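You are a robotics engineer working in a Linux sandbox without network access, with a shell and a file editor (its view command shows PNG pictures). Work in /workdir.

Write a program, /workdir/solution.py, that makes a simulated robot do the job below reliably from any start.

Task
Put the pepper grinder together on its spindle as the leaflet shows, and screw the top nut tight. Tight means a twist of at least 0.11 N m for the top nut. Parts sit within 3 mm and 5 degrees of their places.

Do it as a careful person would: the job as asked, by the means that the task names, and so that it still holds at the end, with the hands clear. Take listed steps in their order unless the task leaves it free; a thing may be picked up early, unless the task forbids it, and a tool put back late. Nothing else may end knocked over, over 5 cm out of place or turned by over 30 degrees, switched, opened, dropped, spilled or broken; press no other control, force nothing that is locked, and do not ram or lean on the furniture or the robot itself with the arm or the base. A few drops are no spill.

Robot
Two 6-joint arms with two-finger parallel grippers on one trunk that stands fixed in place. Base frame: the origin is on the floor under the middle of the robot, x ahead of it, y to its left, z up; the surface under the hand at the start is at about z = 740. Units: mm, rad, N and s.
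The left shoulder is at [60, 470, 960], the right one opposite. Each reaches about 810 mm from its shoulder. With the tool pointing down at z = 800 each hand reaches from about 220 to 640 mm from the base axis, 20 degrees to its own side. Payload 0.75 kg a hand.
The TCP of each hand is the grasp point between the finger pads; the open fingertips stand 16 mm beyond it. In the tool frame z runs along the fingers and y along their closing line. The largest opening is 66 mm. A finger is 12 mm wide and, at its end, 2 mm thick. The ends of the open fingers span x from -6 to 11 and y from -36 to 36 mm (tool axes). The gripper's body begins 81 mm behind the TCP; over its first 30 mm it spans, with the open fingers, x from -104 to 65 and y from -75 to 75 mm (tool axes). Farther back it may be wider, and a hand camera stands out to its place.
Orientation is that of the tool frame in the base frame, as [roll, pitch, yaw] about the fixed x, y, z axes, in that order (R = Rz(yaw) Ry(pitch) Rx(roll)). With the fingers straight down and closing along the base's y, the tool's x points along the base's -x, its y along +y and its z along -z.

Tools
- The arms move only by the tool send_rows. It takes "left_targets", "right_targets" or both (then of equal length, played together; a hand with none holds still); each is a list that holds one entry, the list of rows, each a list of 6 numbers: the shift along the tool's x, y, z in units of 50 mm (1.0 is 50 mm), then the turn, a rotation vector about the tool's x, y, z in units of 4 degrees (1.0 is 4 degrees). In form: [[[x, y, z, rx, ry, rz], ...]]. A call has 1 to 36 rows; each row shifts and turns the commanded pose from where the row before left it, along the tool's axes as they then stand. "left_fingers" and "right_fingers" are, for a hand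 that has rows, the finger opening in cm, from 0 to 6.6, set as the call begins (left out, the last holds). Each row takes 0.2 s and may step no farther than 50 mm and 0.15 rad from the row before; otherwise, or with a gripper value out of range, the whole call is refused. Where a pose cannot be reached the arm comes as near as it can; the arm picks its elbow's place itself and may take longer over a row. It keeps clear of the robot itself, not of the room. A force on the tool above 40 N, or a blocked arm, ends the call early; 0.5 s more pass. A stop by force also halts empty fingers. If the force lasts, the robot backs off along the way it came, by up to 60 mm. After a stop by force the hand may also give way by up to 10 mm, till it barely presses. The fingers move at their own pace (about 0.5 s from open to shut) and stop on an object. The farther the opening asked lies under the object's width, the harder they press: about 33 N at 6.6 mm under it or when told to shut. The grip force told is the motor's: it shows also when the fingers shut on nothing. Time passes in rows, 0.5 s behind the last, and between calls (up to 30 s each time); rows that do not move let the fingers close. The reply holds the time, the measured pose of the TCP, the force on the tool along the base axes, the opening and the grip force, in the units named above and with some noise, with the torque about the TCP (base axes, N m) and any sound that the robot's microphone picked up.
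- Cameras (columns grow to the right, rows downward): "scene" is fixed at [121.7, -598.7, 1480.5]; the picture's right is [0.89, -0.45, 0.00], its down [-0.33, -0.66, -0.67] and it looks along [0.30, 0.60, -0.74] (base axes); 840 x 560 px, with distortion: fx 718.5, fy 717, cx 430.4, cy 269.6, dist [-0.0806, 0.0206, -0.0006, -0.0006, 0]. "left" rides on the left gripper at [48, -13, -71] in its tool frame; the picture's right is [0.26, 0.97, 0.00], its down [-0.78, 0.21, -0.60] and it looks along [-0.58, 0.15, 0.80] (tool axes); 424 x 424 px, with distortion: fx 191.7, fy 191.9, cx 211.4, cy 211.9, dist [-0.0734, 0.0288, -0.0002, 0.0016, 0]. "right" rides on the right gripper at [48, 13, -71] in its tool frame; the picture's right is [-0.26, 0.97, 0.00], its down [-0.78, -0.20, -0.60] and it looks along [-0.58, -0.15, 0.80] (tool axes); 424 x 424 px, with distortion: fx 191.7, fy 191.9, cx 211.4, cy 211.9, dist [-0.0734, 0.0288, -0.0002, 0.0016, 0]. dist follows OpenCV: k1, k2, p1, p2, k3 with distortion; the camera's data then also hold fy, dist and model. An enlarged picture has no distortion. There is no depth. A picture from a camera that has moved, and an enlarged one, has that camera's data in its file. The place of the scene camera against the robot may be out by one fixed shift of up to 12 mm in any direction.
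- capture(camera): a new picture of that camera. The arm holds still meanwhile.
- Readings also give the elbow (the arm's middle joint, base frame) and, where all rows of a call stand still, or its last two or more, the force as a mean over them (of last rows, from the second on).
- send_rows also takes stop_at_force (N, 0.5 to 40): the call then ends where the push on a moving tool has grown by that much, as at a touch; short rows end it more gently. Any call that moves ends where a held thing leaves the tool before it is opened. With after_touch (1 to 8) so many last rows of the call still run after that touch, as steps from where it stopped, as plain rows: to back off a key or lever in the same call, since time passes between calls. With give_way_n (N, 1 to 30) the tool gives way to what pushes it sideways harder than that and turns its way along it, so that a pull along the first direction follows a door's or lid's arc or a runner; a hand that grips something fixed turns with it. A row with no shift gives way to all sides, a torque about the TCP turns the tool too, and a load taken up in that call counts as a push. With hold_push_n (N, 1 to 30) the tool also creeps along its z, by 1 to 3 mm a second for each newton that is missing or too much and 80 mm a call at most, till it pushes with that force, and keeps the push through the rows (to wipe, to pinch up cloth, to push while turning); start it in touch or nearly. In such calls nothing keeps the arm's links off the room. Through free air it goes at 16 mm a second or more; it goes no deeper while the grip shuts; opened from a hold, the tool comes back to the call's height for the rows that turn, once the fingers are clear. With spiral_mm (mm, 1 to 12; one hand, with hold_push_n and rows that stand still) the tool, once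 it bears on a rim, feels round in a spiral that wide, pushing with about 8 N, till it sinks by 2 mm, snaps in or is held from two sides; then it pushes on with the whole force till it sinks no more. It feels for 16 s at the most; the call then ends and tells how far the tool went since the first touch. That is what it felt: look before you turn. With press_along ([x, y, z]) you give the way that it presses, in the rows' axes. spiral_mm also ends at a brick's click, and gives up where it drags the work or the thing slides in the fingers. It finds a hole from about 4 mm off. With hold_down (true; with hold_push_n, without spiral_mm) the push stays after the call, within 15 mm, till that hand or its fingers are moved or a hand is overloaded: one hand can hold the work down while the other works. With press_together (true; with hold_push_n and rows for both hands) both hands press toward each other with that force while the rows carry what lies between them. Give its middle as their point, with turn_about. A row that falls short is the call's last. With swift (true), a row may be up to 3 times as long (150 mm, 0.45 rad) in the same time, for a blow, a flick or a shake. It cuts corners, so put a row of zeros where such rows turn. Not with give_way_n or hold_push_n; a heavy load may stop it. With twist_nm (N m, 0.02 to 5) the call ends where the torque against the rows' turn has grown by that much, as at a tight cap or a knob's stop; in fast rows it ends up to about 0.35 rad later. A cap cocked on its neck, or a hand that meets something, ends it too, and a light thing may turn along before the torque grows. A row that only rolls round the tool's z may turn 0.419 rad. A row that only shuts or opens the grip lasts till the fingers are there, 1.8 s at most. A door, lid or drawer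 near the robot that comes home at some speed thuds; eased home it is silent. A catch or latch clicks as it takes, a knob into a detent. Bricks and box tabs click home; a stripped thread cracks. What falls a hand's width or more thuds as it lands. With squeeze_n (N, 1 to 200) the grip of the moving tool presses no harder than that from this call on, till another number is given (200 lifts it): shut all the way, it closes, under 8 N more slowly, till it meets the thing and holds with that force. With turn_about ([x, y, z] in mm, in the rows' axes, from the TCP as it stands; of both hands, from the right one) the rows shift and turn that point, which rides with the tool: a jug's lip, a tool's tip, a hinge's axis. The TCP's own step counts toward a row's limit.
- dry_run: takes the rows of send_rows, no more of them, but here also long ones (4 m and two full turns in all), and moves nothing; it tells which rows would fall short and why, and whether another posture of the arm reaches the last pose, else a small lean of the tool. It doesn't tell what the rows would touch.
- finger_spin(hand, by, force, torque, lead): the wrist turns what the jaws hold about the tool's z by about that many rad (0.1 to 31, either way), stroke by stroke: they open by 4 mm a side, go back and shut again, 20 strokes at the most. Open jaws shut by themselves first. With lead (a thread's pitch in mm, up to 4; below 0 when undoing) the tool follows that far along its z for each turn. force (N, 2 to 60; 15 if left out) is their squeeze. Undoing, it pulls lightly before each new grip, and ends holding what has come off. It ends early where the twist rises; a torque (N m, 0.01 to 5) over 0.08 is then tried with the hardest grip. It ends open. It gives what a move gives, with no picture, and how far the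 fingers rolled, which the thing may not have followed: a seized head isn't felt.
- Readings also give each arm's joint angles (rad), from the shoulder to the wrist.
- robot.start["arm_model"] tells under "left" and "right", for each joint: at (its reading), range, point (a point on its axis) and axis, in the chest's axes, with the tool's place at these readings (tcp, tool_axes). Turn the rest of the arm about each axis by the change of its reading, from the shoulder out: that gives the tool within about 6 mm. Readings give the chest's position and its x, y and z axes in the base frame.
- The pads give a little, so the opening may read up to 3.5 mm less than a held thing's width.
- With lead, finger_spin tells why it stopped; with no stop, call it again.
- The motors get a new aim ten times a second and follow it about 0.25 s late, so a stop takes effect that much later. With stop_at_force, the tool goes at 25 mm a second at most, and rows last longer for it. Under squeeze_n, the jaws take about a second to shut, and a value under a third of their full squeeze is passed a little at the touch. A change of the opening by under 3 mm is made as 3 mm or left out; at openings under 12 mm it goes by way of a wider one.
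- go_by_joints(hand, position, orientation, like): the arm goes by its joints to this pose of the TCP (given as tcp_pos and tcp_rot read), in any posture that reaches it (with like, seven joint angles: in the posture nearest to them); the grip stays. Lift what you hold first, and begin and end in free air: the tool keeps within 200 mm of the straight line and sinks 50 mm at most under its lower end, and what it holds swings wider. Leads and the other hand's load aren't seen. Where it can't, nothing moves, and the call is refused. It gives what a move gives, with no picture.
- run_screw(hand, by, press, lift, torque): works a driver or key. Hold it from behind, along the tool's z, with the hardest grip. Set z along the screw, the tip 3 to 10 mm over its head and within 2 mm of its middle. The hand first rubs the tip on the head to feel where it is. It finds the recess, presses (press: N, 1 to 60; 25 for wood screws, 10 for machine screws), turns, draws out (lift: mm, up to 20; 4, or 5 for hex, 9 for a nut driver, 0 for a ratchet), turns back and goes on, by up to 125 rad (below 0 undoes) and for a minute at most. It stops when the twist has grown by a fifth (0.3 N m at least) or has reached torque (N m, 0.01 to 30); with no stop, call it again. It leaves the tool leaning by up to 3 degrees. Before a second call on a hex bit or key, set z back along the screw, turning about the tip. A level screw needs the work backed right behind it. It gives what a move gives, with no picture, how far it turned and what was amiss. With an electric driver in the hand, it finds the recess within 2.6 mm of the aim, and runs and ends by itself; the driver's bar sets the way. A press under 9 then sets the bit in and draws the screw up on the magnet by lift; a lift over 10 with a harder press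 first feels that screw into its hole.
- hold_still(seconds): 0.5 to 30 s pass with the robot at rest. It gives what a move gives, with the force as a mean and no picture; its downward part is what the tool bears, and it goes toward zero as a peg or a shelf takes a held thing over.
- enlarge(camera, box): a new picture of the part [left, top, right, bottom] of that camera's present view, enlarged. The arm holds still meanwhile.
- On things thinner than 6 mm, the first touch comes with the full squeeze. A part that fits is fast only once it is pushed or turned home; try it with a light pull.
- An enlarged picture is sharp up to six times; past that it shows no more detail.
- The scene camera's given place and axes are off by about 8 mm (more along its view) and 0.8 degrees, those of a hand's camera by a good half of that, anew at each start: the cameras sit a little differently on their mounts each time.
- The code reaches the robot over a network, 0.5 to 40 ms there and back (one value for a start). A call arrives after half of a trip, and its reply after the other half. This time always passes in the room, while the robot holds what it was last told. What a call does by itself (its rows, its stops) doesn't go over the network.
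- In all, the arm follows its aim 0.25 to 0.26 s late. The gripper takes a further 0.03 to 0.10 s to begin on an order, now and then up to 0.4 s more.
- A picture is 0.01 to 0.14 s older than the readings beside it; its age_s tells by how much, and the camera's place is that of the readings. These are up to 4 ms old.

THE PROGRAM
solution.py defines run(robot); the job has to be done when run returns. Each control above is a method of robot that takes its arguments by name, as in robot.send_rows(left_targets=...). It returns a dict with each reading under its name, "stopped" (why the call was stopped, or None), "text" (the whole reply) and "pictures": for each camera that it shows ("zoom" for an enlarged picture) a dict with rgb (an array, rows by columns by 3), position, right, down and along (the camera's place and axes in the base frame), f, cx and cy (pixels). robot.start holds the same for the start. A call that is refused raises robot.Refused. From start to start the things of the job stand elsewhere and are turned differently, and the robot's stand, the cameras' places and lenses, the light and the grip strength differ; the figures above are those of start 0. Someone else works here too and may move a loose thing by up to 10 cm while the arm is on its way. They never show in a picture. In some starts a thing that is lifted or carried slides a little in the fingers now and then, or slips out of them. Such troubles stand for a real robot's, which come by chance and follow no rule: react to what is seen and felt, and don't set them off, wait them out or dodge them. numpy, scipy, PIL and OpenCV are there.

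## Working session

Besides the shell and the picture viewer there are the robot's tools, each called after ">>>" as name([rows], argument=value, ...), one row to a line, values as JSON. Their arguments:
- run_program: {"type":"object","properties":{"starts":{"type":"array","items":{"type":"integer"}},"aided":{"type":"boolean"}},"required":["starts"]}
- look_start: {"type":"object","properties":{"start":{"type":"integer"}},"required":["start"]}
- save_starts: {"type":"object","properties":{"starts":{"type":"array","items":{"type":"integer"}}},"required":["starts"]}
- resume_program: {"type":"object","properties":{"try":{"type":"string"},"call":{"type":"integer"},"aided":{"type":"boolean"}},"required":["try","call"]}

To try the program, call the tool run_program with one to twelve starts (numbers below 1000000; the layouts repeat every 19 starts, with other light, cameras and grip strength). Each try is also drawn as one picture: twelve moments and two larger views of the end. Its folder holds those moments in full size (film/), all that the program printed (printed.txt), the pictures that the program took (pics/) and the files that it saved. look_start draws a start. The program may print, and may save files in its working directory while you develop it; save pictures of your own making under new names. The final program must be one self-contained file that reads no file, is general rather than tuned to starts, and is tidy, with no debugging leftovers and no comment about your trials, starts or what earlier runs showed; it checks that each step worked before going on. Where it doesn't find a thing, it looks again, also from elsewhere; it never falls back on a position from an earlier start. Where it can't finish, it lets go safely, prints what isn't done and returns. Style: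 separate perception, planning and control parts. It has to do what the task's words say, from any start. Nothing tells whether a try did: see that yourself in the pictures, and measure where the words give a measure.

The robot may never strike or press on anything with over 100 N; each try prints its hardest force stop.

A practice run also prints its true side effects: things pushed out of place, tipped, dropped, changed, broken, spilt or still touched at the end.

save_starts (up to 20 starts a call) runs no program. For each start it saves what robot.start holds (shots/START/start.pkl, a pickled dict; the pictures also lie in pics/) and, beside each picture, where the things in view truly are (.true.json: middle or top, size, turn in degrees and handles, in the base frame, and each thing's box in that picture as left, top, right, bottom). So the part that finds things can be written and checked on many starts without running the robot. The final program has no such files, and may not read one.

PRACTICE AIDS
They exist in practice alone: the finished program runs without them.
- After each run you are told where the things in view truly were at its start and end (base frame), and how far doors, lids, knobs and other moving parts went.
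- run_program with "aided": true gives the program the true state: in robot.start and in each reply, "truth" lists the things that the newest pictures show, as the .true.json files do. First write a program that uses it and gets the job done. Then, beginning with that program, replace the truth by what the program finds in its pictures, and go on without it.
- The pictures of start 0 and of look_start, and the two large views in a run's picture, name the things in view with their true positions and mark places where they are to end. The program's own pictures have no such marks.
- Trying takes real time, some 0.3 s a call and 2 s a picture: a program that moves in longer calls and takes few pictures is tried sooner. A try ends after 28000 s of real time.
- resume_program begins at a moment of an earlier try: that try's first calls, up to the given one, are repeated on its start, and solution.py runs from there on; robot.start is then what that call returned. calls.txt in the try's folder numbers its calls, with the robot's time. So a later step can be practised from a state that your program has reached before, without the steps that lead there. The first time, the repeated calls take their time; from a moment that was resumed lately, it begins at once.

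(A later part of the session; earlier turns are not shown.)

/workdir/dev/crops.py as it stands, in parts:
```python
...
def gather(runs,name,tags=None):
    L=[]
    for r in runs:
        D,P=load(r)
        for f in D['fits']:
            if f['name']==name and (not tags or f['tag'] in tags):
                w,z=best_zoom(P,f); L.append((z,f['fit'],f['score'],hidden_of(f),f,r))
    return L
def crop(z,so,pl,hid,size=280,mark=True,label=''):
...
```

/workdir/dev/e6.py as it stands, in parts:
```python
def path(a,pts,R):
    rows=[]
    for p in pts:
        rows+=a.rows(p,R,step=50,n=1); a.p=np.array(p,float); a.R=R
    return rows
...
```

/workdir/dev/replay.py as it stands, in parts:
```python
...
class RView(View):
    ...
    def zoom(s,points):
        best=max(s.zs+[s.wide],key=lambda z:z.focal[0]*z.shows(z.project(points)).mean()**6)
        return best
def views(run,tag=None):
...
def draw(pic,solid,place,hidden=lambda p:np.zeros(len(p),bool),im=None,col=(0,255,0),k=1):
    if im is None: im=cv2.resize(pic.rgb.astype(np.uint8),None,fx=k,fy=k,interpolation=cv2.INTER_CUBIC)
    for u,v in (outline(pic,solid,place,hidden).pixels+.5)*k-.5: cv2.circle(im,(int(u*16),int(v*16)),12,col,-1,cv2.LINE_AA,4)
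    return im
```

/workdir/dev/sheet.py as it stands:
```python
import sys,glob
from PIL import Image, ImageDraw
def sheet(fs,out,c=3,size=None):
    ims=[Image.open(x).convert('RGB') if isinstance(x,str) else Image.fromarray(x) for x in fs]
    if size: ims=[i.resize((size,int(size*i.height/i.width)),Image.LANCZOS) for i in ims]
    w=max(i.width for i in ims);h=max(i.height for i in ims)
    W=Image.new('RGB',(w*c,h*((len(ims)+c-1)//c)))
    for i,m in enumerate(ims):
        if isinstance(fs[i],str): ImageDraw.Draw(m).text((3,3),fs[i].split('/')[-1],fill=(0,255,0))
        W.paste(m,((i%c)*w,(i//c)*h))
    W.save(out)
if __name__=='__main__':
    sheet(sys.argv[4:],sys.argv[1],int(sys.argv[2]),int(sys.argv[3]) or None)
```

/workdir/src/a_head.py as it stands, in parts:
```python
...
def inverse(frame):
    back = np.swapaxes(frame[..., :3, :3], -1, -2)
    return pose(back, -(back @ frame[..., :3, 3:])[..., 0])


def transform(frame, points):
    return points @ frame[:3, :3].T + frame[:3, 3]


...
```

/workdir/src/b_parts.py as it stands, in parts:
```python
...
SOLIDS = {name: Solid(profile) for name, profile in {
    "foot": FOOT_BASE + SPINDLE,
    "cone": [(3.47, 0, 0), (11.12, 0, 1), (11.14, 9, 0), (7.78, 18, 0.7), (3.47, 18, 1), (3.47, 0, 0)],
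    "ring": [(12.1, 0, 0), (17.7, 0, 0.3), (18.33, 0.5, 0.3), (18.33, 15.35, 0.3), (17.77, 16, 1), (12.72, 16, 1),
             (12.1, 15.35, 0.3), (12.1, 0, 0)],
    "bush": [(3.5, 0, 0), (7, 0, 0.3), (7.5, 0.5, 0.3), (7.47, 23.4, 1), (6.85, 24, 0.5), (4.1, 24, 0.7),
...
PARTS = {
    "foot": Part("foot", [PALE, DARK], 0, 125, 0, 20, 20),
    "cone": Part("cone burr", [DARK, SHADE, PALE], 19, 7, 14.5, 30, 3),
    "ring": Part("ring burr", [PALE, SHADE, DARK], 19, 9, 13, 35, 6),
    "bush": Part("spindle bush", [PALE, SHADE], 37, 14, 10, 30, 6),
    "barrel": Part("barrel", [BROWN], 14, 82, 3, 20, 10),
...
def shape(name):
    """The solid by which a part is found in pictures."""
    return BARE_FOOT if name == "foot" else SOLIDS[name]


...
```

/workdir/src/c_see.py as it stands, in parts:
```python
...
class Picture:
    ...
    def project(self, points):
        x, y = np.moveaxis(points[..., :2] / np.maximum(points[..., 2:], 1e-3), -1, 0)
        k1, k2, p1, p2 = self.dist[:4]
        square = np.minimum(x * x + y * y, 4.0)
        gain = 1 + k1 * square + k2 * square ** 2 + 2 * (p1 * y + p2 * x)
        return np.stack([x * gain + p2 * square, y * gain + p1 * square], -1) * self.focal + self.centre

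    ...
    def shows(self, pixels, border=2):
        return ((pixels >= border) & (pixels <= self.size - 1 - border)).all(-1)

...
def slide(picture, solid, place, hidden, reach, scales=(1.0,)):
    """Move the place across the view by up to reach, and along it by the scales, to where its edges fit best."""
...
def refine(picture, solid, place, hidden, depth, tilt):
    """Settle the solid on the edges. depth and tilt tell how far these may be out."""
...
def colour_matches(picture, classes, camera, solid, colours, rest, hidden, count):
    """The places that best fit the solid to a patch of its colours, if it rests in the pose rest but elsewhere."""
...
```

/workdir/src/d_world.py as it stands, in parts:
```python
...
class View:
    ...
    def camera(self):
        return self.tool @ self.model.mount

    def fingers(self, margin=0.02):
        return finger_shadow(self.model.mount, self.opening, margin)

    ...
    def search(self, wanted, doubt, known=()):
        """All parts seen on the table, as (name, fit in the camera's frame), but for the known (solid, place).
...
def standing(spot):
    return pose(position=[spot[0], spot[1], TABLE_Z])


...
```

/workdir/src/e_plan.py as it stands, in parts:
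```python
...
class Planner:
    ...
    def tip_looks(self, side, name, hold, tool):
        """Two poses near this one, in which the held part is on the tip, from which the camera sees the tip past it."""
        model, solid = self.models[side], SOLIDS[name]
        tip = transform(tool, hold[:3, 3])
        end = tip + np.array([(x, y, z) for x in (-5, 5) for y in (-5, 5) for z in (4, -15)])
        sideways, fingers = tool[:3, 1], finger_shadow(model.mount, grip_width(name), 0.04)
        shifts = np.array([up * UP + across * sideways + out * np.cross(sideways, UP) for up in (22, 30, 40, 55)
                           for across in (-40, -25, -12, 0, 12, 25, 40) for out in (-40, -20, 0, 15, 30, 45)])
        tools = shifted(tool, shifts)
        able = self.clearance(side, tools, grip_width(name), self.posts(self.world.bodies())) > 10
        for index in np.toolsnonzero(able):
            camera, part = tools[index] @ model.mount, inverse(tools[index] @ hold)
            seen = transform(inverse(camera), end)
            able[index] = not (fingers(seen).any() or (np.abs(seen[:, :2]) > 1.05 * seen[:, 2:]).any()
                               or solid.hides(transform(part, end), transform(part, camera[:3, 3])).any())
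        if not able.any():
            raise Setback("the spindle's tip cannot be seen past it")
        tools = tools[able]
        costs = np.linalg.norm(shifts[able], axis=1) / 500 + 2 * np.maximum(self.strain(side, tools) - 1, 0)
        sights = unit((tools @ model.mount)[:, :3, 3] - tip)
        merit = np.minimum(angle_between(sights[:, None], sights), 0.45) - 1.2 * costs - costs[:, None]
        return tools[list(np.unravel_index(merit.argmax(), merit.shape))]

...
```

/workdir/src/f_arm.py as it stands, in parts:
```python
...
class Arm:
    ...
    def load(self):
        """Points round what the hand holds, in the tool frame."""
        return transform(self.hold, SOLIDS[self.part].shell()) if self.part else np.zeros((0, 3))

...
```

```bash
cd /workdir && cat src/f_arm.py dev/dbg.py
```

```text
# ======================================================================================
# Control
# ======================================================================================

ROW_SHIFT, ROW_TURN, MAX_ROWS = 50.0, np.radians(4), 36
MAX_TRIM = 0.07
TOUCH, BLOCKED = 9.0, 16.0


class Arm:
    """Moves one hand to true poses, making up for the joints' offsets, sag and friction."""

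    def __init__(self, robot, side, model):
        self.robot, self.side, self.model = robot, side, model
        self.read(robot.start)
        self.take_stand()
        self.part, self.hold = None, None

    def read(self, reply):
        self.reply = reply
        self.reading = shifted(reported_pose(reply, self.side), self.model.reading_offset)
        self.angles = self.model.kinematics.angles(self.reading)
        self.opening = reply[self.side + "_opening"]
        self.push = reply[self.side + "_contact_force"][2]
        self.twist = -self.reading[:3, 2] @ reply[self.side + "_torque"]

    @property
    def tool(self):
        """Where the hand is."""
        return self.model.tool(self.angles)

    @property
    def aim(self):
        """Where the hand was last sent."""
        return self.model.tool(self.model.kinematics.angles(self.command) - self.trim)

    @property
    def load(self):
        """Points round what the hand holds, in the tool frame."""
        return transform(self.hold, SOLIDS[self.part].shell()) if self.part else np.zeros((0, 3))

    @property
    def bottom(self):
        """Where the middle of the held part's bottom is."""
        return transform(self.tool, self.hold[:3, 3])

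    def view(self):
        view = View(self.robot, self.side, self.model, self.opening)
        self.angles = view.angles
        return view

    def follow(self, tools, width=None, **options):
        """Pass through these poses, one to a row. False if the robot stopped on the way."""
        commands = [self.command]
        for command in self.model.kinematics.tool(self.model.motor_angles(np.array(tools)) + self.trim):
            step = inverse(commands[-1]) @ command
            count = int(max(np.linalg.norm(step[:3, 3]) / 48, np.linalg.norm(turn_vector(step[:3, :3])) / 0.145)) + 1
            commands.extend(between(commands[-1], command, np.arange(1, count + 1) / count))
        return self.send(inverse(np.array(commands[:-1])) @ np.array(commands[1:]), width, **options)

    def send(self, steps, width=None, **options):
        """Make these steps, each in the tool's axes. False if the robot stopped on the way."""
        shifts, turns = steps[:, :3, 3], turn_vector(steps[:, :3, :3])
        rows = np.c_[shifts / ROW_SHIFT, turns / ROW_TURN].tolist()
        if width is not None:
            options[self.side + "_fingers"] = width / 10
        for first in range(0, len(rows), MAX_ROWS):
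            self.read(self.robot.send_rows(**{self.side + "_targets": [rows[first:first + MAX_ROWS]]}, **options))
            fell_short = "out of reach" in self.reply["text"]
            if fell_short:
                self.stay()
            if fell_short or self.reply["stopped"]:
                self.take_stand()
                return False
        for step in pose(turn(turns), shifts):
            self.command = self.command @ step
        return True

    def take_stand(self):
        """Go on from where the hand stands, after the robot has changed its command by itself."""
        self.command, self.trim = self.reading, np.zeros(6)

    def stay(self):
        """Bring the robot's command back to where the hand is, after rows that it could not follow."""
        position, orientation, like = (self.reply[self.side + key] for key in ("_tcp_pos", "_tcp_rot", "_joint angles"))
        with contextlib.suppress(self.robot.Refused):
            self.robot.go_by_joints(hand=self.side, position=position, orientation=orientation, like=like)

    @property
    def roll(self):
        """The angle to which the last joint was last sent."""
        return self.model.kinematics.angles(self.command)[5]

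    def roll_to(self, angle, step, **options):
        """Turn the last joint alone."""
        swing = angle - self.roll
        count = int(abs(swing) / step) + 1
        return self.send(pose(turn(np.full((count, 1), swing / count) * UP)), **options)

    def bear_down(self, force):
        down = -self.reading[2, :3]
        self.send(pose(position=np.zeros((8, 3))), hold_push_n=force, press_along=down.tolist())

    def ease_off(self):
        """Take back a push until only the joints' friction is left of it."""
        self.take_stand()
        for _ in range(12):
            if self.push < 4:
                break
            self.straight(shifted(self.aim, np.clip(self.push / 4, 1.5, 5) * UP), 2)
        self.take_stand()

    def travel(self, tools, width=None):
        """Follow a route and come to rest gently."""
        before = tools[-2] if len(tools) > 1 else self.aim
        self.trim = np.zeros(6)
        return self.follow([*tools[:-1], *between(before, tools[-1], [0.6, 0.9, 1.0])], width)

    def straight(self, goal, step, **options):
        start = self.aim
        count = int(np.linalg.norm(goal[:3, 3] - start[:3, 3]) / step) + 1
        return self.follow(between(start, goal, np.arange(1, count + 1) / count), **options)

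    def fingers(self, width, **options):
        self.follow([self.aim] * 2, width, **options)

    def correct(self, gain):
        """Learn from how far the hand has come to rest off its aim."""
        self.trim = np.clip(self.trim + gain * (self.model.motor_angles(self.aim) - self.angles), -MAX_TRIM, MAX_TRIM)

    def settle(self, goal, point, rise, tolerance, tries=8):
        """Come down on the goal until this point of the tool frame is there, each time making up for the last miss.

        Small corrections would stick in the joints' friction; a fresh approach repeats well.
        """
        for attempt in range(tries):
            if not self.follow([shifted(goal, share * rise * UP) for share in (1, 1, 0.6, 0.25, 0)]):
                return False
            if self.push > BLOCKED:
                return False
            miss = transform(self.tool, point) - transform(goal, point)
            if np.hypot(*miss[:2]) < tolerance * (1 + attempt / tries) and abs(miss[2]) < 1.0 + attempt / tries:
                return True
            self.correct(1.0 if attempt == 0 else 0.6)
        return np.hypot(*miss[:2]) < 3 * tolerance


# ---- development only
import pickle, time, sys, traceback
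np.set_printoptions(precision=2, suppress=True, linewidth=220)
LOG = []; FITS = []; TAG = ['']; OUT = open('out.txt', 'w'); TRUTH = {}; NCALL = [0]; KEEP = True
_N={'pepper grinder foot':'foot','cone burr':'cone','ring burr':'ring','spindle bush':'bush','pepper grinder barrel':'barrel','spindle guide':'guide','pepper grinder head':'head','brass collar':'collar','top nut':'nut'}
def say(*a): print(NCALL[0], *a, file=OUT, flush=True)
class Tap:
    def __init__(s, robot):
        s._r = robot; s.start = robot.start; s.Refused = robot.Refused
    def __getattr__(s, name):
        f = getattr(s._r, name)
        def call(**kw):
            r = f(**kw); NCALL[0] += 1
            TRUTH.update({_N[t['name']]: t for t in r.get('truth', []) or [] if t['name'] in _N})
            o = dict(r)
            o['pictures'] = {c: {k: (cv2.imencode('.png', v)[1] if k == 'rgb' else v) for k, v in p.items()} for c, p in r.get('pictures', {}).items()}
            LOG.append(dict(name=name, kw=kw, r=o, tag=TAG[-1]))
            for k in r:
                if 'out of reach' in k: say('   SHORT', r[k])
            if r.get('stopped'): say('   STOPPED', name, r['stopped'])
            for l in r['text'].split('\n'):
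                if 'sound' in l or 'heard' in l: say('   ', l)
            return r
        return call
def tru(n):
    t = TRUTH.get(n); return t and (t['centre'], t['tilt'])
def wrap(cls, name, after=None, tag=True):
    f = getattr(cls, name)
    def g(self, *a, **k):
        if tag: TAG.append(name)
        try: r = f(self, *a, **k)
        finally:
            if tag: TAG.pop()
        if after: after(self, r, *a, **k)
        return r
    setattr(cls, name, g)
def sname(so): return next((n for n, s in [*SOLIDS.items(), ('base', BARE_FOOT), ('tip', SPINDLE_END), ('all', GRINDER)] if s is so), '?')
def deg(a): return np.degrees(a)
def _loc(v, f, so, place, reach, others=(), **k):
    c = UP * (167 if so is SPINDLE_END else so.height / 2)
    say('    locate', TAG[-1], sname(so), '%.2f' % f.score, transform(f.place, c), 'd', transform(f.place, c) - transform(place, c), 'tilt %.1f' % deg(angle_between(f.place[:3, 2], place[:3, 2])))
    FITS.append(dict(call=len(LOG), n=NCALL[0], tag=TAG[-1], name=sname(so), score=f.score, guess=inverse(v.camera) @ place, fit=inverse(v.camera) @ f.place, camera=v.camera, mount=v.model.mount, opening=v.opening, others=[(sname(s), inverse(v.camera) @ p) for s, p in others]))
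wrap(View, 'locate', _loc, False)
def _fol(a, r, tools, *x, **k):
    say('      %s %s rows %d' % (a.side[0], TAG[-1], len(tools)), a.tool[:3, 3], 'miss', a.tool[:3, 3] - tools[-1][:3, 3], deg(turn_vector(a.tool[:3, :3] @ tools[-1][:3, :3].T)).round(1), 'F', np.array(a.reply[a.side + '_contact_force']).round(), 'op', a.opening)
wrap(Arm, 'follow', _fol, False)
wrap(Arm, 'settle')
def _rl(a, r, *x, **k):
    say('    ROLL' if len(x) > 1 else '    BEAR', x, k, 'q5 %.2f' % a.angles[5], a.tool[:3, 3], 'F', a.reply[a.side + '_contact_force'], 'T', a.reply[a.side + '_torque'], 'op', a.opening, a.reply[a.side + '_finger_force'])
wrap(Arm, 'roll_to', _rl); wrap(Arm, 'bear_down', _rl); wrap(Arm, 'ease_off')
wrap(Job, 'sight_grinder', lambda j, r, *a: say('      true', *[(n, *[int(c) for c in TRUTH[n]['centre']], int(TRUTH[n]['yaw']), TRUTH[n]['tilt']) for n in ('foot', 'nut') if n in TRUTH]), False)
def _surv(j, r):
    say('survey', {n: p[:2, 3].round() for n, p in j.world.places.items()}, 'wall', j.world.wall)
    for s, m in j.world.calibration.models.items(): say(s, deg(m.errors[:6]), m.errors[6:9])
wrap(Job, 'survey', _surv)
wrap(Job, 'pick', lambda j, r, n, g: say('PICKED', n, g.side, 'tilt %.0f yaw %.0f' % (deg(np.arccos(-g.tool[2, 2])), deg(np.arctan2(-g.tool[0, 1], g.tool[1, 1]))), 'grip at', transform(r.hold, PARTS[n].grip * UP), 'axis', r.hold[:3, 2], tru(n)))
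wrap(Job, 'measure_hold', lambda j, r, a, v: say('    hold', transform(a.hold, PARTS[a.part].grip * UP), deg(np.arctan2(a.hold[:2, 2], -a.hold[2, 2]))))
wrap(Job, 'sight_tip', lambda j, r, *a: say('  TIP', r, tru('foot')))
wrap(Job, 'enter', lambda j, r, a, *x: say('  ENTER', a.part, r))
wrap(View, 'locate_threaded', lambda v, r, n, seat, o: say('SEAT', n, '%.2f' % r.score, r.place[:3, 3] - seat[:3, 3], tru(n), tru('foot')))
wrap(Job, 'lower', lambda j, r, a, ro, h: say('  LOWER', a.part, r, '%.1f' % (a.bottom[2] - TABLE_Z - h)))
for n in ('pass_ring', 'set_down', 'look_at', 'go', 'let_go', 'take', 'steady', 'withdraw'): wrap(Job, n)
wrap(Job, 'find', lambda j, r, n: say('FOUND', n, j.world.places.get(n, np.eye(4))[:3, 2:].T.ravel(), tru(n)))
wrap(Job, 'sight_nut', lambda j, r, *a: say('  GAP %.1f' % r[1], 'rel', 'nut' in TRUTH and 'foot' in TRUTH and (TRUTH['nut']['yaw'] - TRUTH['foot']['yaw']) % 360))
wrap(Job, 'stroke', lambda j, r, a, *x: say('  STROKE', x, r))
wrap(Job, 'tighten')
def snap(j, what):
    w = j.world; c = w.calibration
    pickle.dump(dict(what=what, models={s: (m.errors, m.seen_tcp) for s, m in c.models.items()}, cal=(c.marks, [tuple(x) for x in c.sightings]),
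        world={k: v for k, v in vars(w).items() if k != 'calibration'},
        arms={s: {k: v for k, v in vars(a).items() if k not in ('robot', 'model', 'reply')} for s, a in j.arms.items()},
        job={k: v for k, v in vars(j).items() if k not in ('robot', 'world', 'planner', 'arms', 'working')}, working=j.working and j.working.side), open('snap_%d.pkl' % NCALL[0], 'wb'))
    say('SNAP', what[0])
def restore(robot, run, call):
    D = pickle.load(open('/workdir/runs/%s/log.pkl' % run, 'rb')); S = pickle.load(open('/workdir/runs/%s/snap_%d.pkl' % (run, call), 'rb'))
    robot.start = D['start']; j = Job(robot); c = j.world.calibration; NCALL[0] = call
    for s, m in c.models.items(): m.errors, m.seen_tcp = S['models'][s]
    c.marks, c.sightings = S['cal'][0], [Sighting(*x) for x in S['cal'][1]]
    vars(j.world).update(S['world']); vars(j).update(S['job']); j.working = j.arms.get(S['working'])
    for s, a in j.arms.items(): vars(a).update(S['arms'][s])
    return j, S['what']
def before(name, what):
    f = getattr(Job, name)
    def g(j, *a): snap(j, what(j)); return f(j, *a)
    setattr(Job, name, g)
before('recover', lambda j: (j.world.next_part() if j.foot_placed else 'foot',))
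_run = run
def run(robot):
    robot = Tap(robot); _print = print
    globals()['print'] = lambda *a, **k: _print(*a, **k) if 'file' in k else (say('PRINT', *a), _print(*a))
    try: globals().get('experiment', _run)(robot)
    except Exception: say(traceback.format_exc()); _print(traceback.format_exc()[-300:])
    finally: import resource; say('CPU', time.process_time(), 'MB', resource.getrusage(resource.RUSAGE_SELF).ru_maxrss // 1024); pickle.dump(dict(start=robot.start, log=LOG, fits=FITS), open('log.pkl', 'wb'))
```

```bash
cd /workdir && sed -i 's/np.toolsnonzero/np.flatnonzero/' src/e_plan.py && grep -v "rows" runs/027_start5/out.txt | head -30; tail -n1 runs/027_start*/out.txt
```

```text
128 survey {'guide': array([ 505., -241.]), 'foot': array([479., -84.]), 'bush': array([449., 100.]), 'collar': array([ 384., -119.]), 'head': array([368., 157.]), 'ring': array([394., -55.]), 'barrel': array([403.,  19.]), 'cone': array([311.,  52.])} wall 580.157397000653
128 left [-0.05  0.07  0.15 -0.1  -1.76 -1.58] [ 0.77 -1.68 -1.13]
128 right [-0.46 -0.15  0.02  1.08 -0.62  4.61] [-8.48 -0.11  2.33]
128 SNAP foot
206 PRINT Stopped: the top nut was not found
208 PRINT Not done: fit the cone burr, fit the ring burr, fit the spindle bush, fit the barrel, fit the spindle guide, fit the head, fit the brass collar, fit the top nut, tighten the top nut
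208 CPU 17.064914045 MB 326
==> runs/027_start0/out.txt <==
170 CPU 18.949642296 MB 326

==> runs/027_start14/out.txt <==
153 CPU 19.734461607 MB 373

==> runs/027_start2/out.txt <==
146 CPU 19.241908706 MB 347

==> runs/027_start3/out.txt <==
150 CPU 19.177706364 MB 308

==> runs/027_start5/out.txt <==
208 CPU 17.064914045 MB 326

==> runs/027_start9/out.txt <==
175 CPU 18.882473049 MB 341
```

View /workdir/runs/027_start5/film.png

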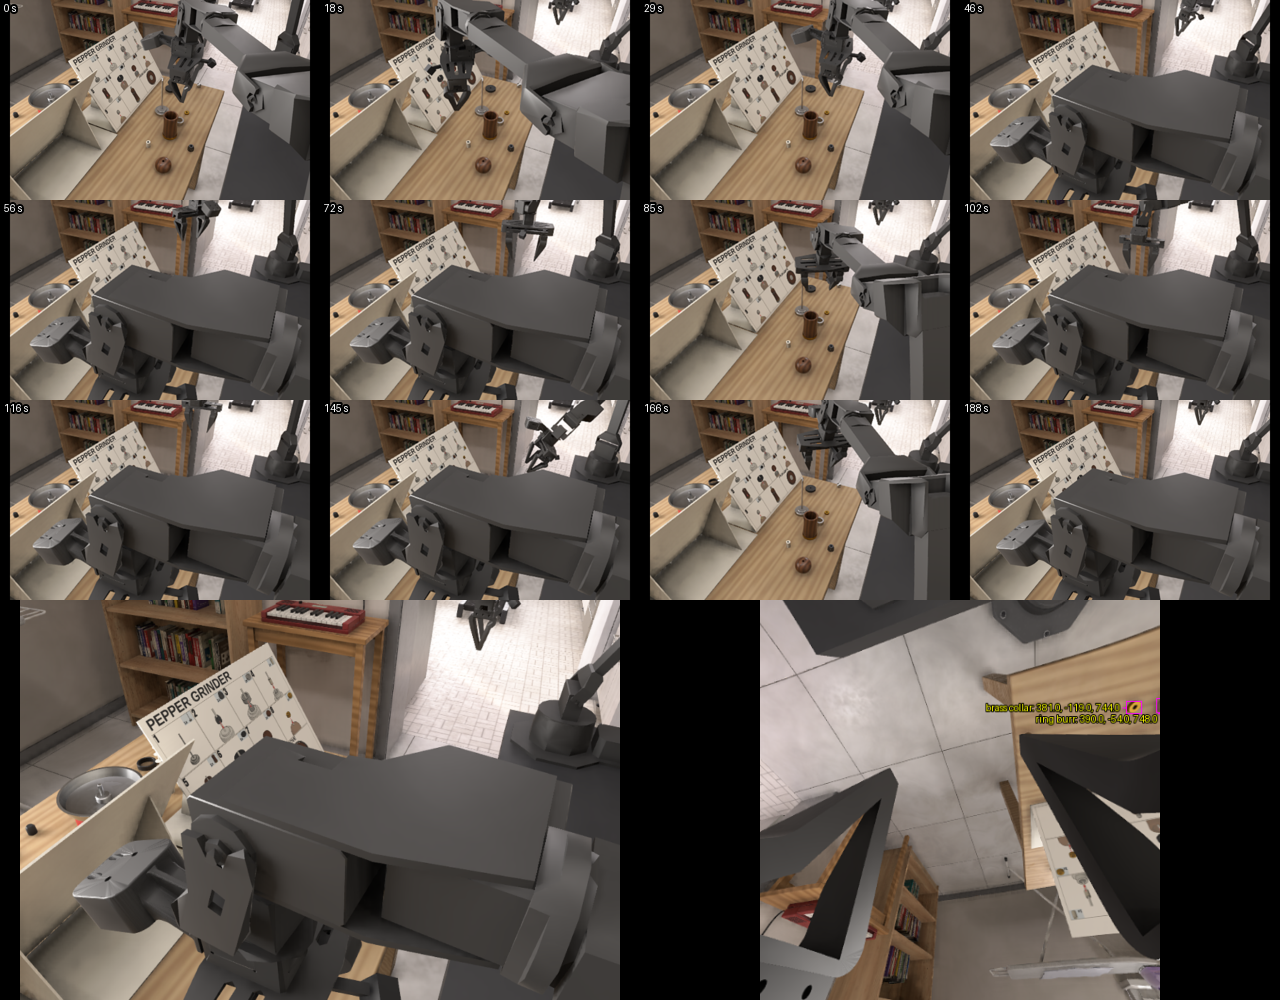

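```bash
cd /workdir && cat dev/lib.py; cat dev/replay.py; cat dev/crops.py; ls shots | head -50
```

```text
import pickle,sys,glob,os,time
sys.path.insert(0,'/workdir/dev')
from sheet import sheet
def load_src(g,*names):
    for f in sorted(glob.glob('/workdir/src/*.py')):
        if not names or os.path.basename(f)[0] in names: exec(compile(open(f).read(),f,'exec'),g)
import numpy as np, cv2
np.set_printoptions(precision=2,suppress=True,linewidth=200)
NAMES={'pepper grinder foot':'foot','cone burr':'cone','ring burr':'ring','spindle bush':'bush','pepper grinder barrel':'barrel','spindle guide':'guide','pepper grinder head':'head','brass collar':'collar','top nut':'nut'}
def load(run):
    D=pickle.load(open(f'/workdir/runs/{run}/log.pkl','rb')); last=D['start']; pics=[]
    for i,l in enumerate(D['log']):
        if 'time_s' in l['r']: last=l['r']
        for c,p in l['r']['pictures'].items():
            p=dict(p); p['rgb']=cv2.imdecode(p['rgb'],cv2.IMREAD_UNCHANGED)
            pics.append(dict(i=i,side=l['kw'].get('camera'),zoom=c=='zoom',p=p,tag=l['tag'],r=last,truth={NAMES[t['name']]:t for t in l['r'].get('truth',[]) or [] if t['name'] in NAMES}))
    return D,pics
import sys; sys.path.insert(0,'/workdir/dev')
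from lib import *
load_src(globals())
class Fake:
    def __init__(s,p): s.p=p
    def capture(s,camera): return dict(pictures={camera:s.p['p']})
class RView(View):
    def __init__(s,p,zs,model,opening=66):
        View.__init__(s,Fake(p),p['side'],model,opening); s.zs=[Picture(z['p']) for z in zs]; s.rec=p
    def zoom(s,points):
        best=max(s.zs+[s.wide],key=lambda z:z.focal[0]*z.shows(z.project(points)).mean()**6)
        return best
def views(run,tag=None):
    D,P=load(run); M={s:ArmModel(D['start'],s) for s in SIDES}; V=[]
    for i,p in enumerate(P):
        if p['zoom'] or (tag and not p['tag'].startswith(tag)): continue
        zs=[]
        for z in P[i+1:]:
            if not z['zoom']: break
            zs.append(z)
        V.append(RView(p,zs,M[p['side']],p['r'][p['side']+'_opening']))
    T={NAMES[t['name']]:np.array(t['centre']) for t in D['start']['truth'] if t['name'] in NAMES}
    for p in P:
        for n,t in p['truth'].items(): T.setdefault(n,np.array(t['centre']))
    return D,M,V,T
def draw(pic,solid,place,hidden=lambda p:np.zeros(len(p),bool),im=None,col=(0,255,0),k=1):
    if im is None: im=cv2.resize(pic.rgb.astype(np.uint8),None,fx=k,fy=k,interpolation=cv2.INTER_CUBIC)
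    for u,v in (outline(pic,solid,place,hidden).pixels+.5)*k-.5: cv2.circle(im,(int(u*16),int(v*16)),12,col,-1,cv2.LINE_AA,4)
    return im
"""crops.py out name run... : tight crops of logged fits, raw above and with the outline below"""
import sys; sys.path.insert(0,'/workdir/dev')
from showfit import *
def gather(runs,name,tags=None):
    L=[]
    for r in runs:
        D,P=load(r)
        for f in D['fits']:
            if f['name']==name and (not tags or f['tag'] in tags):
                w,z=best_zoom(P,f); L.append((z,f['fit'],f['score'],hidden_of(f),f,r))
    return L
def crop(z,so,pl,hid,size=280,mark=True,label=''):
    pts=outline(z,so,pl,hid); u=pts.pixels
    if len(u)<3: return np.zeros((size,size,3),np.uint8)
    m=(u.min(0)+u.max(0))/2; h=np.ptp(u,axis=0).max()/2+12; k=size/2/h
    im=cv2.warpAffine(z.rgb.astype(np.uint8),np.array([[k,0,size/2-k*m[0]],[0,k,size/2-k*m[1]]]),(size,size),flags=cv2.INTER_CUBIC)
    if mark:
        for a,b in ((u-m)*k+size/2): cv2.circle(im,(int(a*16),int(b*16)),11,(0,255,0),-1,cv2.LINE_AA,4)
    cv2.putText(im,label,(3,14),0,.45,(255,255,0),1)
    return im
if __name__=='__main__':
    L=gather(sys.argv[3:],sys.argv[2]); so=solid_of(sys.argv[2])
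    L=[L[i] for i in np.linspace(0,len(L)-1,min(12,len(L))).astype(int)]
    sheet([crop(z,so,pl,h,label='%s %d %.2f'%(r[4:],f['call'],s)) for z,pl,s,h,f,r in L],'/workdir/view/'+sys.argv[1]+'.png',6)
0
1
10
11
12
13
14
15
16
17
18
2
3
4
5
6
7
8
9
```

```bash
cd /workdir && cat dev/sheet.py; cat > dev/t_miss.py <<'E'
"""t_miss.py run name: crops of every wide picture that shows the part"""
import sys; sys.path.insert(0,'/workdir/dev')
from replay import *
run,name=sys.argv[1:3]
D,M,V,T=views(run)
S=pickle.load(open(sorted(glob.glob(f'/workdir/runs/{run}/snap_*.pkl'))[0],'rb'))
for s,m in M.items(): m.errors,m.seen_tcp=S['models'][s]
ims=[]
PAL=np.array([(200,160,110),(110,80,50),(20,20,20),(230,230,255),(150,40,20),(255,255,0)],np.uint8)
for v in V:
    c=transform(inverse(v.camera),T[name]); u=v.wide.project(c)
    if c[2]>0 and v.wide.shows(u):
        hid=v.fingers(0.02)(c[None])[0]
        so=shape(name)
        cm=colour_matches(v.wide,v.classes,v.camera,so,PARTS[name].colours,standing((0,0)),v.fingers(0.03),6)
        near=[(round(s,2),i) for i,(s,p) in enumerate(cm) if np.linalg.norm(p[:2,3]-T[name][:2])<20]
        pl=inverse(v.camera)@standing(T[name]); pl=slide(v.wide,so,pl,v.fingers(),8); f=refine(v.wide,so,pl,v.fingers(),4,0.02)
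        print(v.rec['i'],v.side,v.rec['tag'],u.round(),'dist %.0f'%np.linalg.norm(c),'hid',hid,near,'fit %.2f'%f.score)
        k=5;A=np.array([[k,0,100-k*u[0]],[0,k,100-k*u[1]]])
        im=cv2.warpAffine(v.wide.rgb.astype(np.uint8),A,(200,200),flags=cv2.INTER_CUBIC); cv2.putText(im,str(v.rec['i']),(3,14),0,.45,(255,255,0),1)
        ims+= [im,cv2.warpAffine(PAL[v.classes],A,(200,200),flags=cv2.INTER_NEAREST)]
sheet(ims[:36],'/workdir/view/miss.png',6)
E
python3 dev/t_miss.py 027_start5 nut
```

```text
import sys,glob
from PIL import Image, ImageDraw
def sheet(fs,out,c=3,size=None):
    ims=[Image.open(x).convert('RGB') if isinstance(x,str) else Image.fromarray(x) for x in fs]
    if size: ims=[i.resize((size,int(size*i.height/i.width)),Image.LANCZOS) for i in ims]
    w=max(i.width for i in ims);h=max(i.height for i in ims)
    W=Image.new('RGB',(w*c,h*((len(ims)+c-1)//c)))
    for i,m in enumerate(ims):
        if isinstance(fs[i],str): ImageDraw.Draw(m).text((3,3),fs[i].split('/')[-1],fill=(0,255,0))
        W.paste(m,((i%c)*w,(i//c)*h))
    W.save(out)
if __name__=='__main__':
    sheet(sys.argv[4:],sys.argv[1],int(sys.argv[2]),int(sys.argv[3]) or None)
9 left survey [156. 276.] dist 764 hid False [] fit 0.77
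17 left survey [321. 260.] dist 669 hid True [] fit 0.00
25 left survey [107. 140.] dist 496 hid False [] fit 0.87
72 right survey [204.  91.] dist 353 hid False [(np.float64(1.0), 0)] fit 0.68
79 right survey [215.  53.] dist 351 hid False [(np.float64(1.0), 0)] fit 0.41
87 right survey [285.  38.] dist 369 hid False [(np.float64(1.0), 0)] fit 0.61
105 right survey [112. 187.] dist 444 hid True [] fit 0.00
113 right survey [231. 225.] dist 456 hid False [] fit 0.63
129 left find [114. 202.] dist 473 hid True [] fit 0.00
144 right find [ 80. 193.] dist 435 hid False [] fit 0.76
148 right find [207.  87.] dist 351 hid False [(np.float64(1.0), 0)] fit 0.65
152 right find [218.  61.] dist 350 hid False [(np.float64(0.94), 0)] fit 0.52
158 right find [283.  51.] dist 370 hid False [(np.float64(1.0), 0)] fit 0.75
170 right find [106. 175.] dist 442 hid False [(np.float64(0.65), 4)] fit 0.65
174 right find [221. 221.] dist 455 hid False [] fit 0.65
184 left find [164. 280.] dist 767 hid False [] fit 0.93
188 left find [330. 260.] dist 671 hid True [] fit 0.00
191 left find [106. 149.] dist 501 hid False [] fit 0.88
```

View /workdir/view/miss.png

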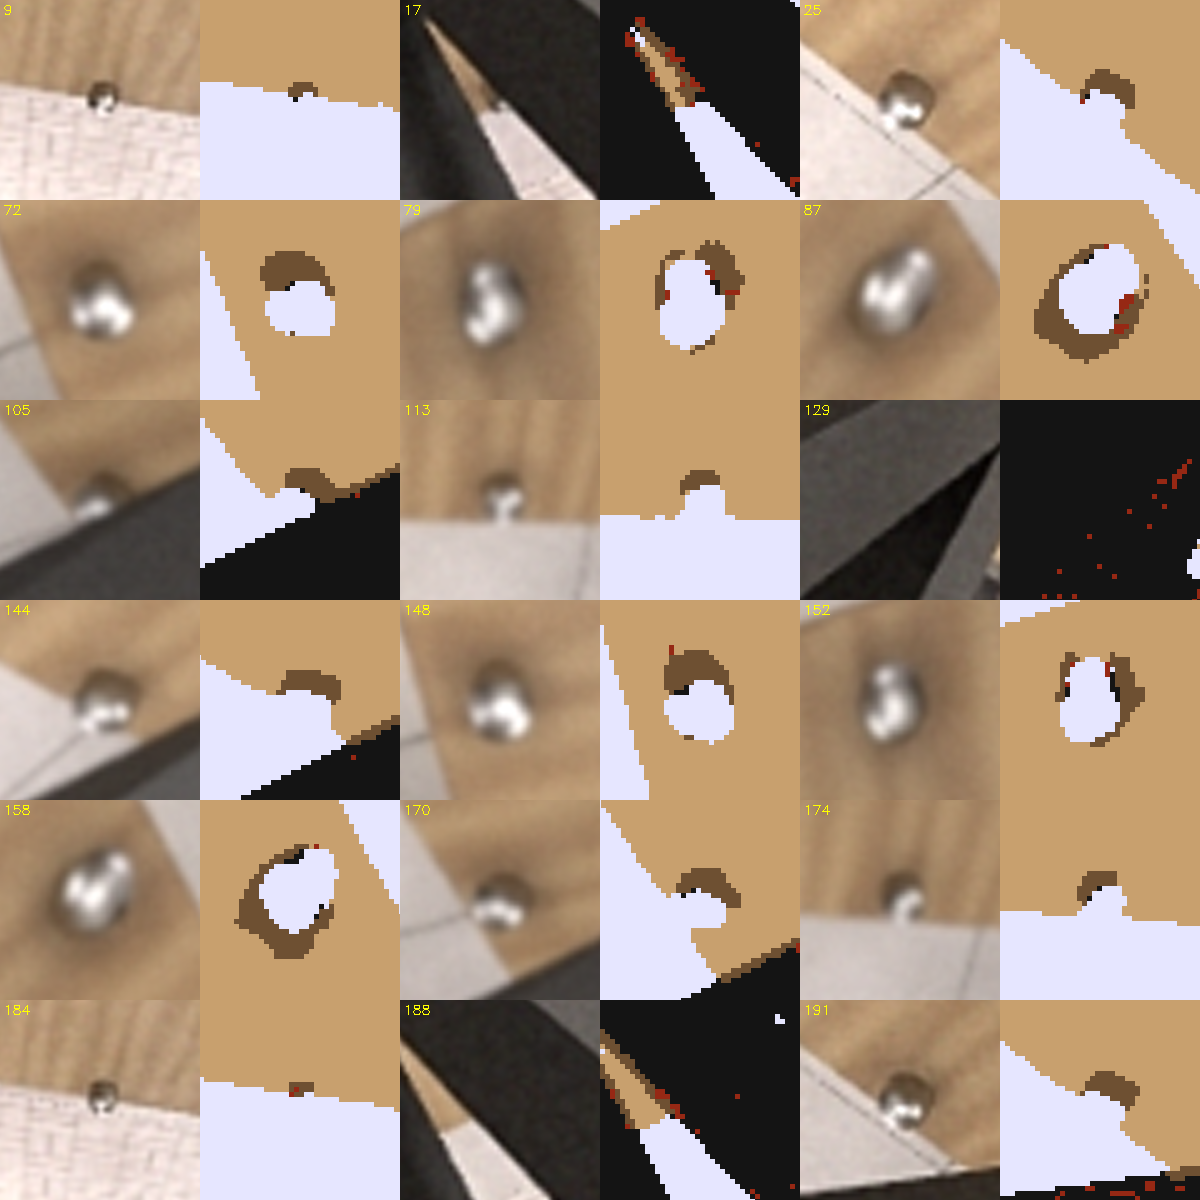

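```bash
cd /workdir && cat > dev/t_miss2.py <<'E'
import sys; sys.path.insert(0,'/workdir/dev')
from replay import *
run,name=sys.argv[1:3]
D,M,V,T=views(run)
S=pickle.load(open(sorted(glob.glob(f'/workdir/runs/{run}/snap_*.pkl'))[0],'rb'))
for s,m in M.items(): m.errors,m.seen_tcp=S['models'][s]
ims=[]
for v in V:
    c=transform(inverse(v.camera),T[name]); u=v.wide.project(c)
    if c[2]>0 and v.wide.shows(u):
        so=shape(name); z=v.zoom(c[None])
        if z is v.wide: continue
        pl=inverse(v.camera)@standing(T[name]); pl=slide(z,so,pl,v.fingers(),8); f=refine(z,so,pl,v.fingers(),4,0.02)
        print(v.rec['i'],v.side,v.rec['tag'],u.round(),'dist %.0f'%np.linalg.norm(c),'fit %.2f'%f.score,z.focal,z.size,[(n,round(f.score,2),(v.camera@f.place)[:3,3].round()) for n,f in v.search({name:[standing((0,0))]},0.015)])
        u=z.project(transform(f.place,so.middle)); k=2;A=np.array([[k,0,150-k*u[0]],[0,k,150-k*u[1]]])
        ims+=[cv2.warpAffine(i,A,(300,300),flags=cv2.INTER_CUBIC) for i in (z.rgb.astype(np.uint8),draw(z,so,f.place))]
sheet(ims[:36],'/workdir/view/miss.png',4)
E
python3 dev/t_miss2.py 027_start5 nut
```

```text
72 right survey [204.  91.] dist 353 fit 0.46 [1081.6 1081.6] [424 424] [('nut', np.float64(0.46), array([ 393., -325.,  739.]))]
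79 right survey [215.  53.] dist 351 fit 0.41 [1069.6 1069.6] [424 424] []
87 right survey [285.  38.] dist 369 fit 0.40 [1081.6 1081.6] [424 424] []
148 right find [207.  87.] dist 351 fit 0.54 [1079.2 1079.2] [424 424] [('nut', np.float64(0.46), array([ 389., -324.,  752.]))]
152 right find [218.  61.] dist 350 fit 0.46 [1069.6 1069.6] [424 424] []
158 right find [283.  51.] dist 370 fit 0.41 [1075.6 1075.6] [424 424] []
170 right find [106. 175.] dist 442 fit 0.38 [1078. 1078.] [424 424] [('nut', np.float64(0.75), array([310.,  51., 740.]))]
```

View /workdir/view/miss.png

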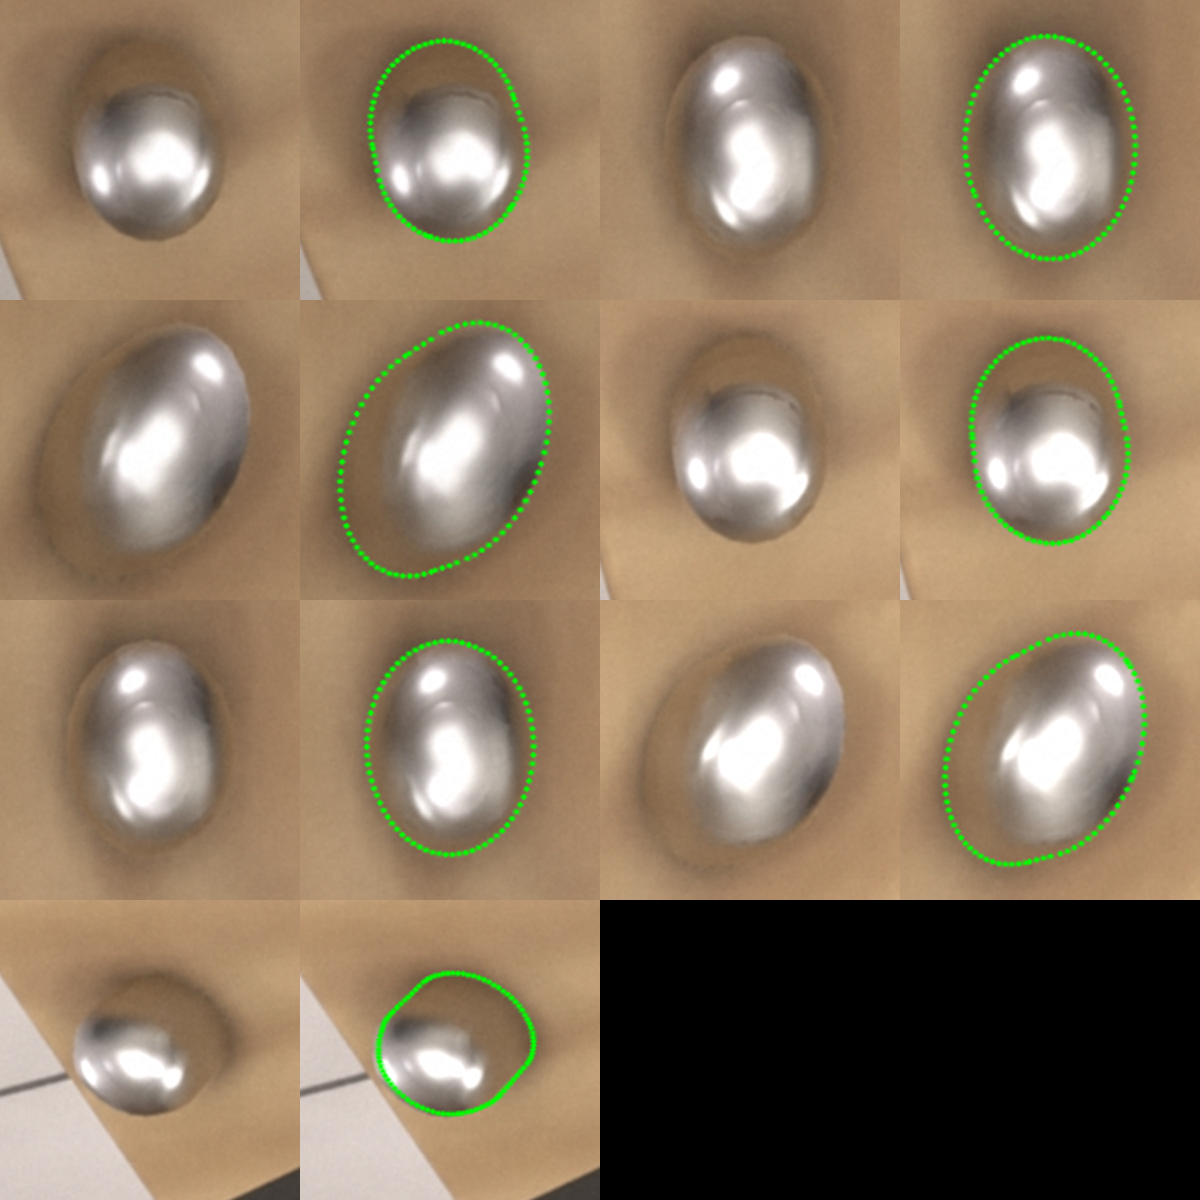

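```bash
cd /workdir && cat dev/showfit.py; ls runs/*/log.pkl | wc -l; ls runs/*/log.pkl | tr '\n' ' '; cat > /tmp/a.py <<'E'
import sys; sys.path.insert(0,'/workdir/dev')
from crops import *
runs=[r.split('/')[-2] for r in sorted(glob.glob('/workdir/runs/0[12]*/log.pkl')) if int(r.split('/')[-2][:3])>=16]
L=[]
for r in runs:
    try: L+=gather([r],'nut',['look_at'])
    except Exception as e: print(r,e)
print(len(L)); so=SOLIDS['nut']
sheet([crop(z,so,pl,h,240,m,label='%s %d %.2f'%(r,f['call'],s)) for z,pl,s,h,f,r in L[:15] for m in (0,1)],'/workdir/view/nut.png',6)
E
python3 /tmp/a.py
```

```text
"""showfit.py run out call[:name] ... : draw guess (red) and fit (green) on the zoom of logged fits"""
import sys; sys.path.insert(0,'/workdir/dev')
from replay import *
def solid_of(n): return {'all':GRINDER,'base':BARE_FOOT,'tip':SPINDLE_END,'?':SPINDLE_ROD}.get(n) or SOLIDS[n]
def pics_for(P,call):
    """wide picture and the zooms of the view to which this fit belongs"""
    before=[p for p in P if p['i']<call]
    k=max(i for i,p in enumerate(before) if not p['zoom'])
    return before[k],before[k+1:]
def hidden_of(f):
    fingers=finger_shadow(f['mount'],f['opening'],0.02)
    fr=[(solid_of(n),inverse(p)) for n,p in f['others']]
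    return lambda pts: np.any([fingers(pts)]+[s.hides(transform(q,pts),q[:3,3]) for s,q in fr],0)
def best_zoom(P,f):
    w,zs=pics_for(P,f['call']); wide=Picture(w['p']); so=solid_of(f['name'])
    pts=outline(wide,so,f['fit'],hidden_of(f)).points
    if len(pts)==0: return wide,wide
    return wide,max([Picture(z['p']) for z in zs]+[wide],key=lambda z:z.focal[0]*z.shows(z.project(pts)).mean()**6)
if __name__=='__main__':
    D,P=load(sys.argv[1]); ims=[]
    for a in sys.argv[3:]:
        c,_,n=a.partition(':')
        for f in D['fits']:
            if f['call']==int(c) and (not n or n.rstrip('w') in (f['name'],'')):
                wide,z=best_zoom(P,f); so=solid_of(f['name'])
                if a.endswith('w'): ims.append(draw(wide,so,f['fit'],hidden_of(f)))
                im=draw(z,so,f['fit'],hidden_of(f)); im=cv2.resize(im,(424,424),interpolation=cv2.INTER_AREA)
                cv2.putText(im,'%d %s %.2f'%(f['call'],f['name'],f['score']),(5,18),0,.6,(255,255,0),2); ims.append(im)
    while len(ims)%min(len(ims),4): ims.append(ims[0]*0)
    k=min(len(ims),4)
    cv2.imwrite('/workdir/view/'+sys.argv[2]+'.png',np.vstack([np.hstack(ims[i:i+k]) for i in range(0,len(ims),k)])[...,::-1])
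60
runs/003_start0/log.pkl runs/004_start18/log.pkl runs/005_start0/log.pkl runs/005_start15/log.pkl runs/005_start3/log.pkl runs/005_start6/log.pkl runs/006_start3/log.pkl runs/008_start3/log.pkl runs/010_start0/log.pkl runs/010_start1/log.pkl runs/010_start2/log.pkl runs/010_start3/log.pkl runs/010_start4/log.pkl runs/010_start5/log.pkl runs/010_start6/log.pkl runs/010_start7/log.pkl runs/010_start8/log.pkl runs/010_start9/log.pkl runs/011_start10/log.pkl runs/011_start11/log.pkl runs/011_start12/log.pkl runs/011_start14/log.pkl runs/011_start16/log.pkl runs/011_start17/log.pkl runs/012_start11/log.pkl runs/012_start3/log.pkl runs/013_start0/log.pkl runs/013_start11/log.pkl runs/013_start3/log.pkl runs/013_start5/log.pkl runs/014_start11/log.pkl runs/015_start11/log.pkl runs/016_start11/log.pkl runs/017_start11/log.pkl runs/018_start11/log.pkl runs/020_start0/log.pkl runs/020_start1/log.pkl runs/020_start11/log.pkl runs/020_start3/log.pkl runs/020_start4/log.pkl runs/021_start0/log.pkl runs/021_start1/log.pkl runs/021_start11/log.pkl runs/021_start3/log.pkl runs/022_start1/log.pkl runs/023_start3/log.pkl runs/024_start0/log.pkl runs/024_start1/log.pkl runs/024_start11/log.pkl runs/024_start4/log.pkl runs/025_start14/log.pkl runs/025_start7/log.pkl runs/025_start9/log.pkl runs/026_start14/log.pkl runs/027_start0/log.pkl runs/027_start14/log.pkl runs/027_start2/log.pkl runs/027_start3/log.pkl runs/027_start5/log.pkl runs/027_start9/log.pkl 17
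```

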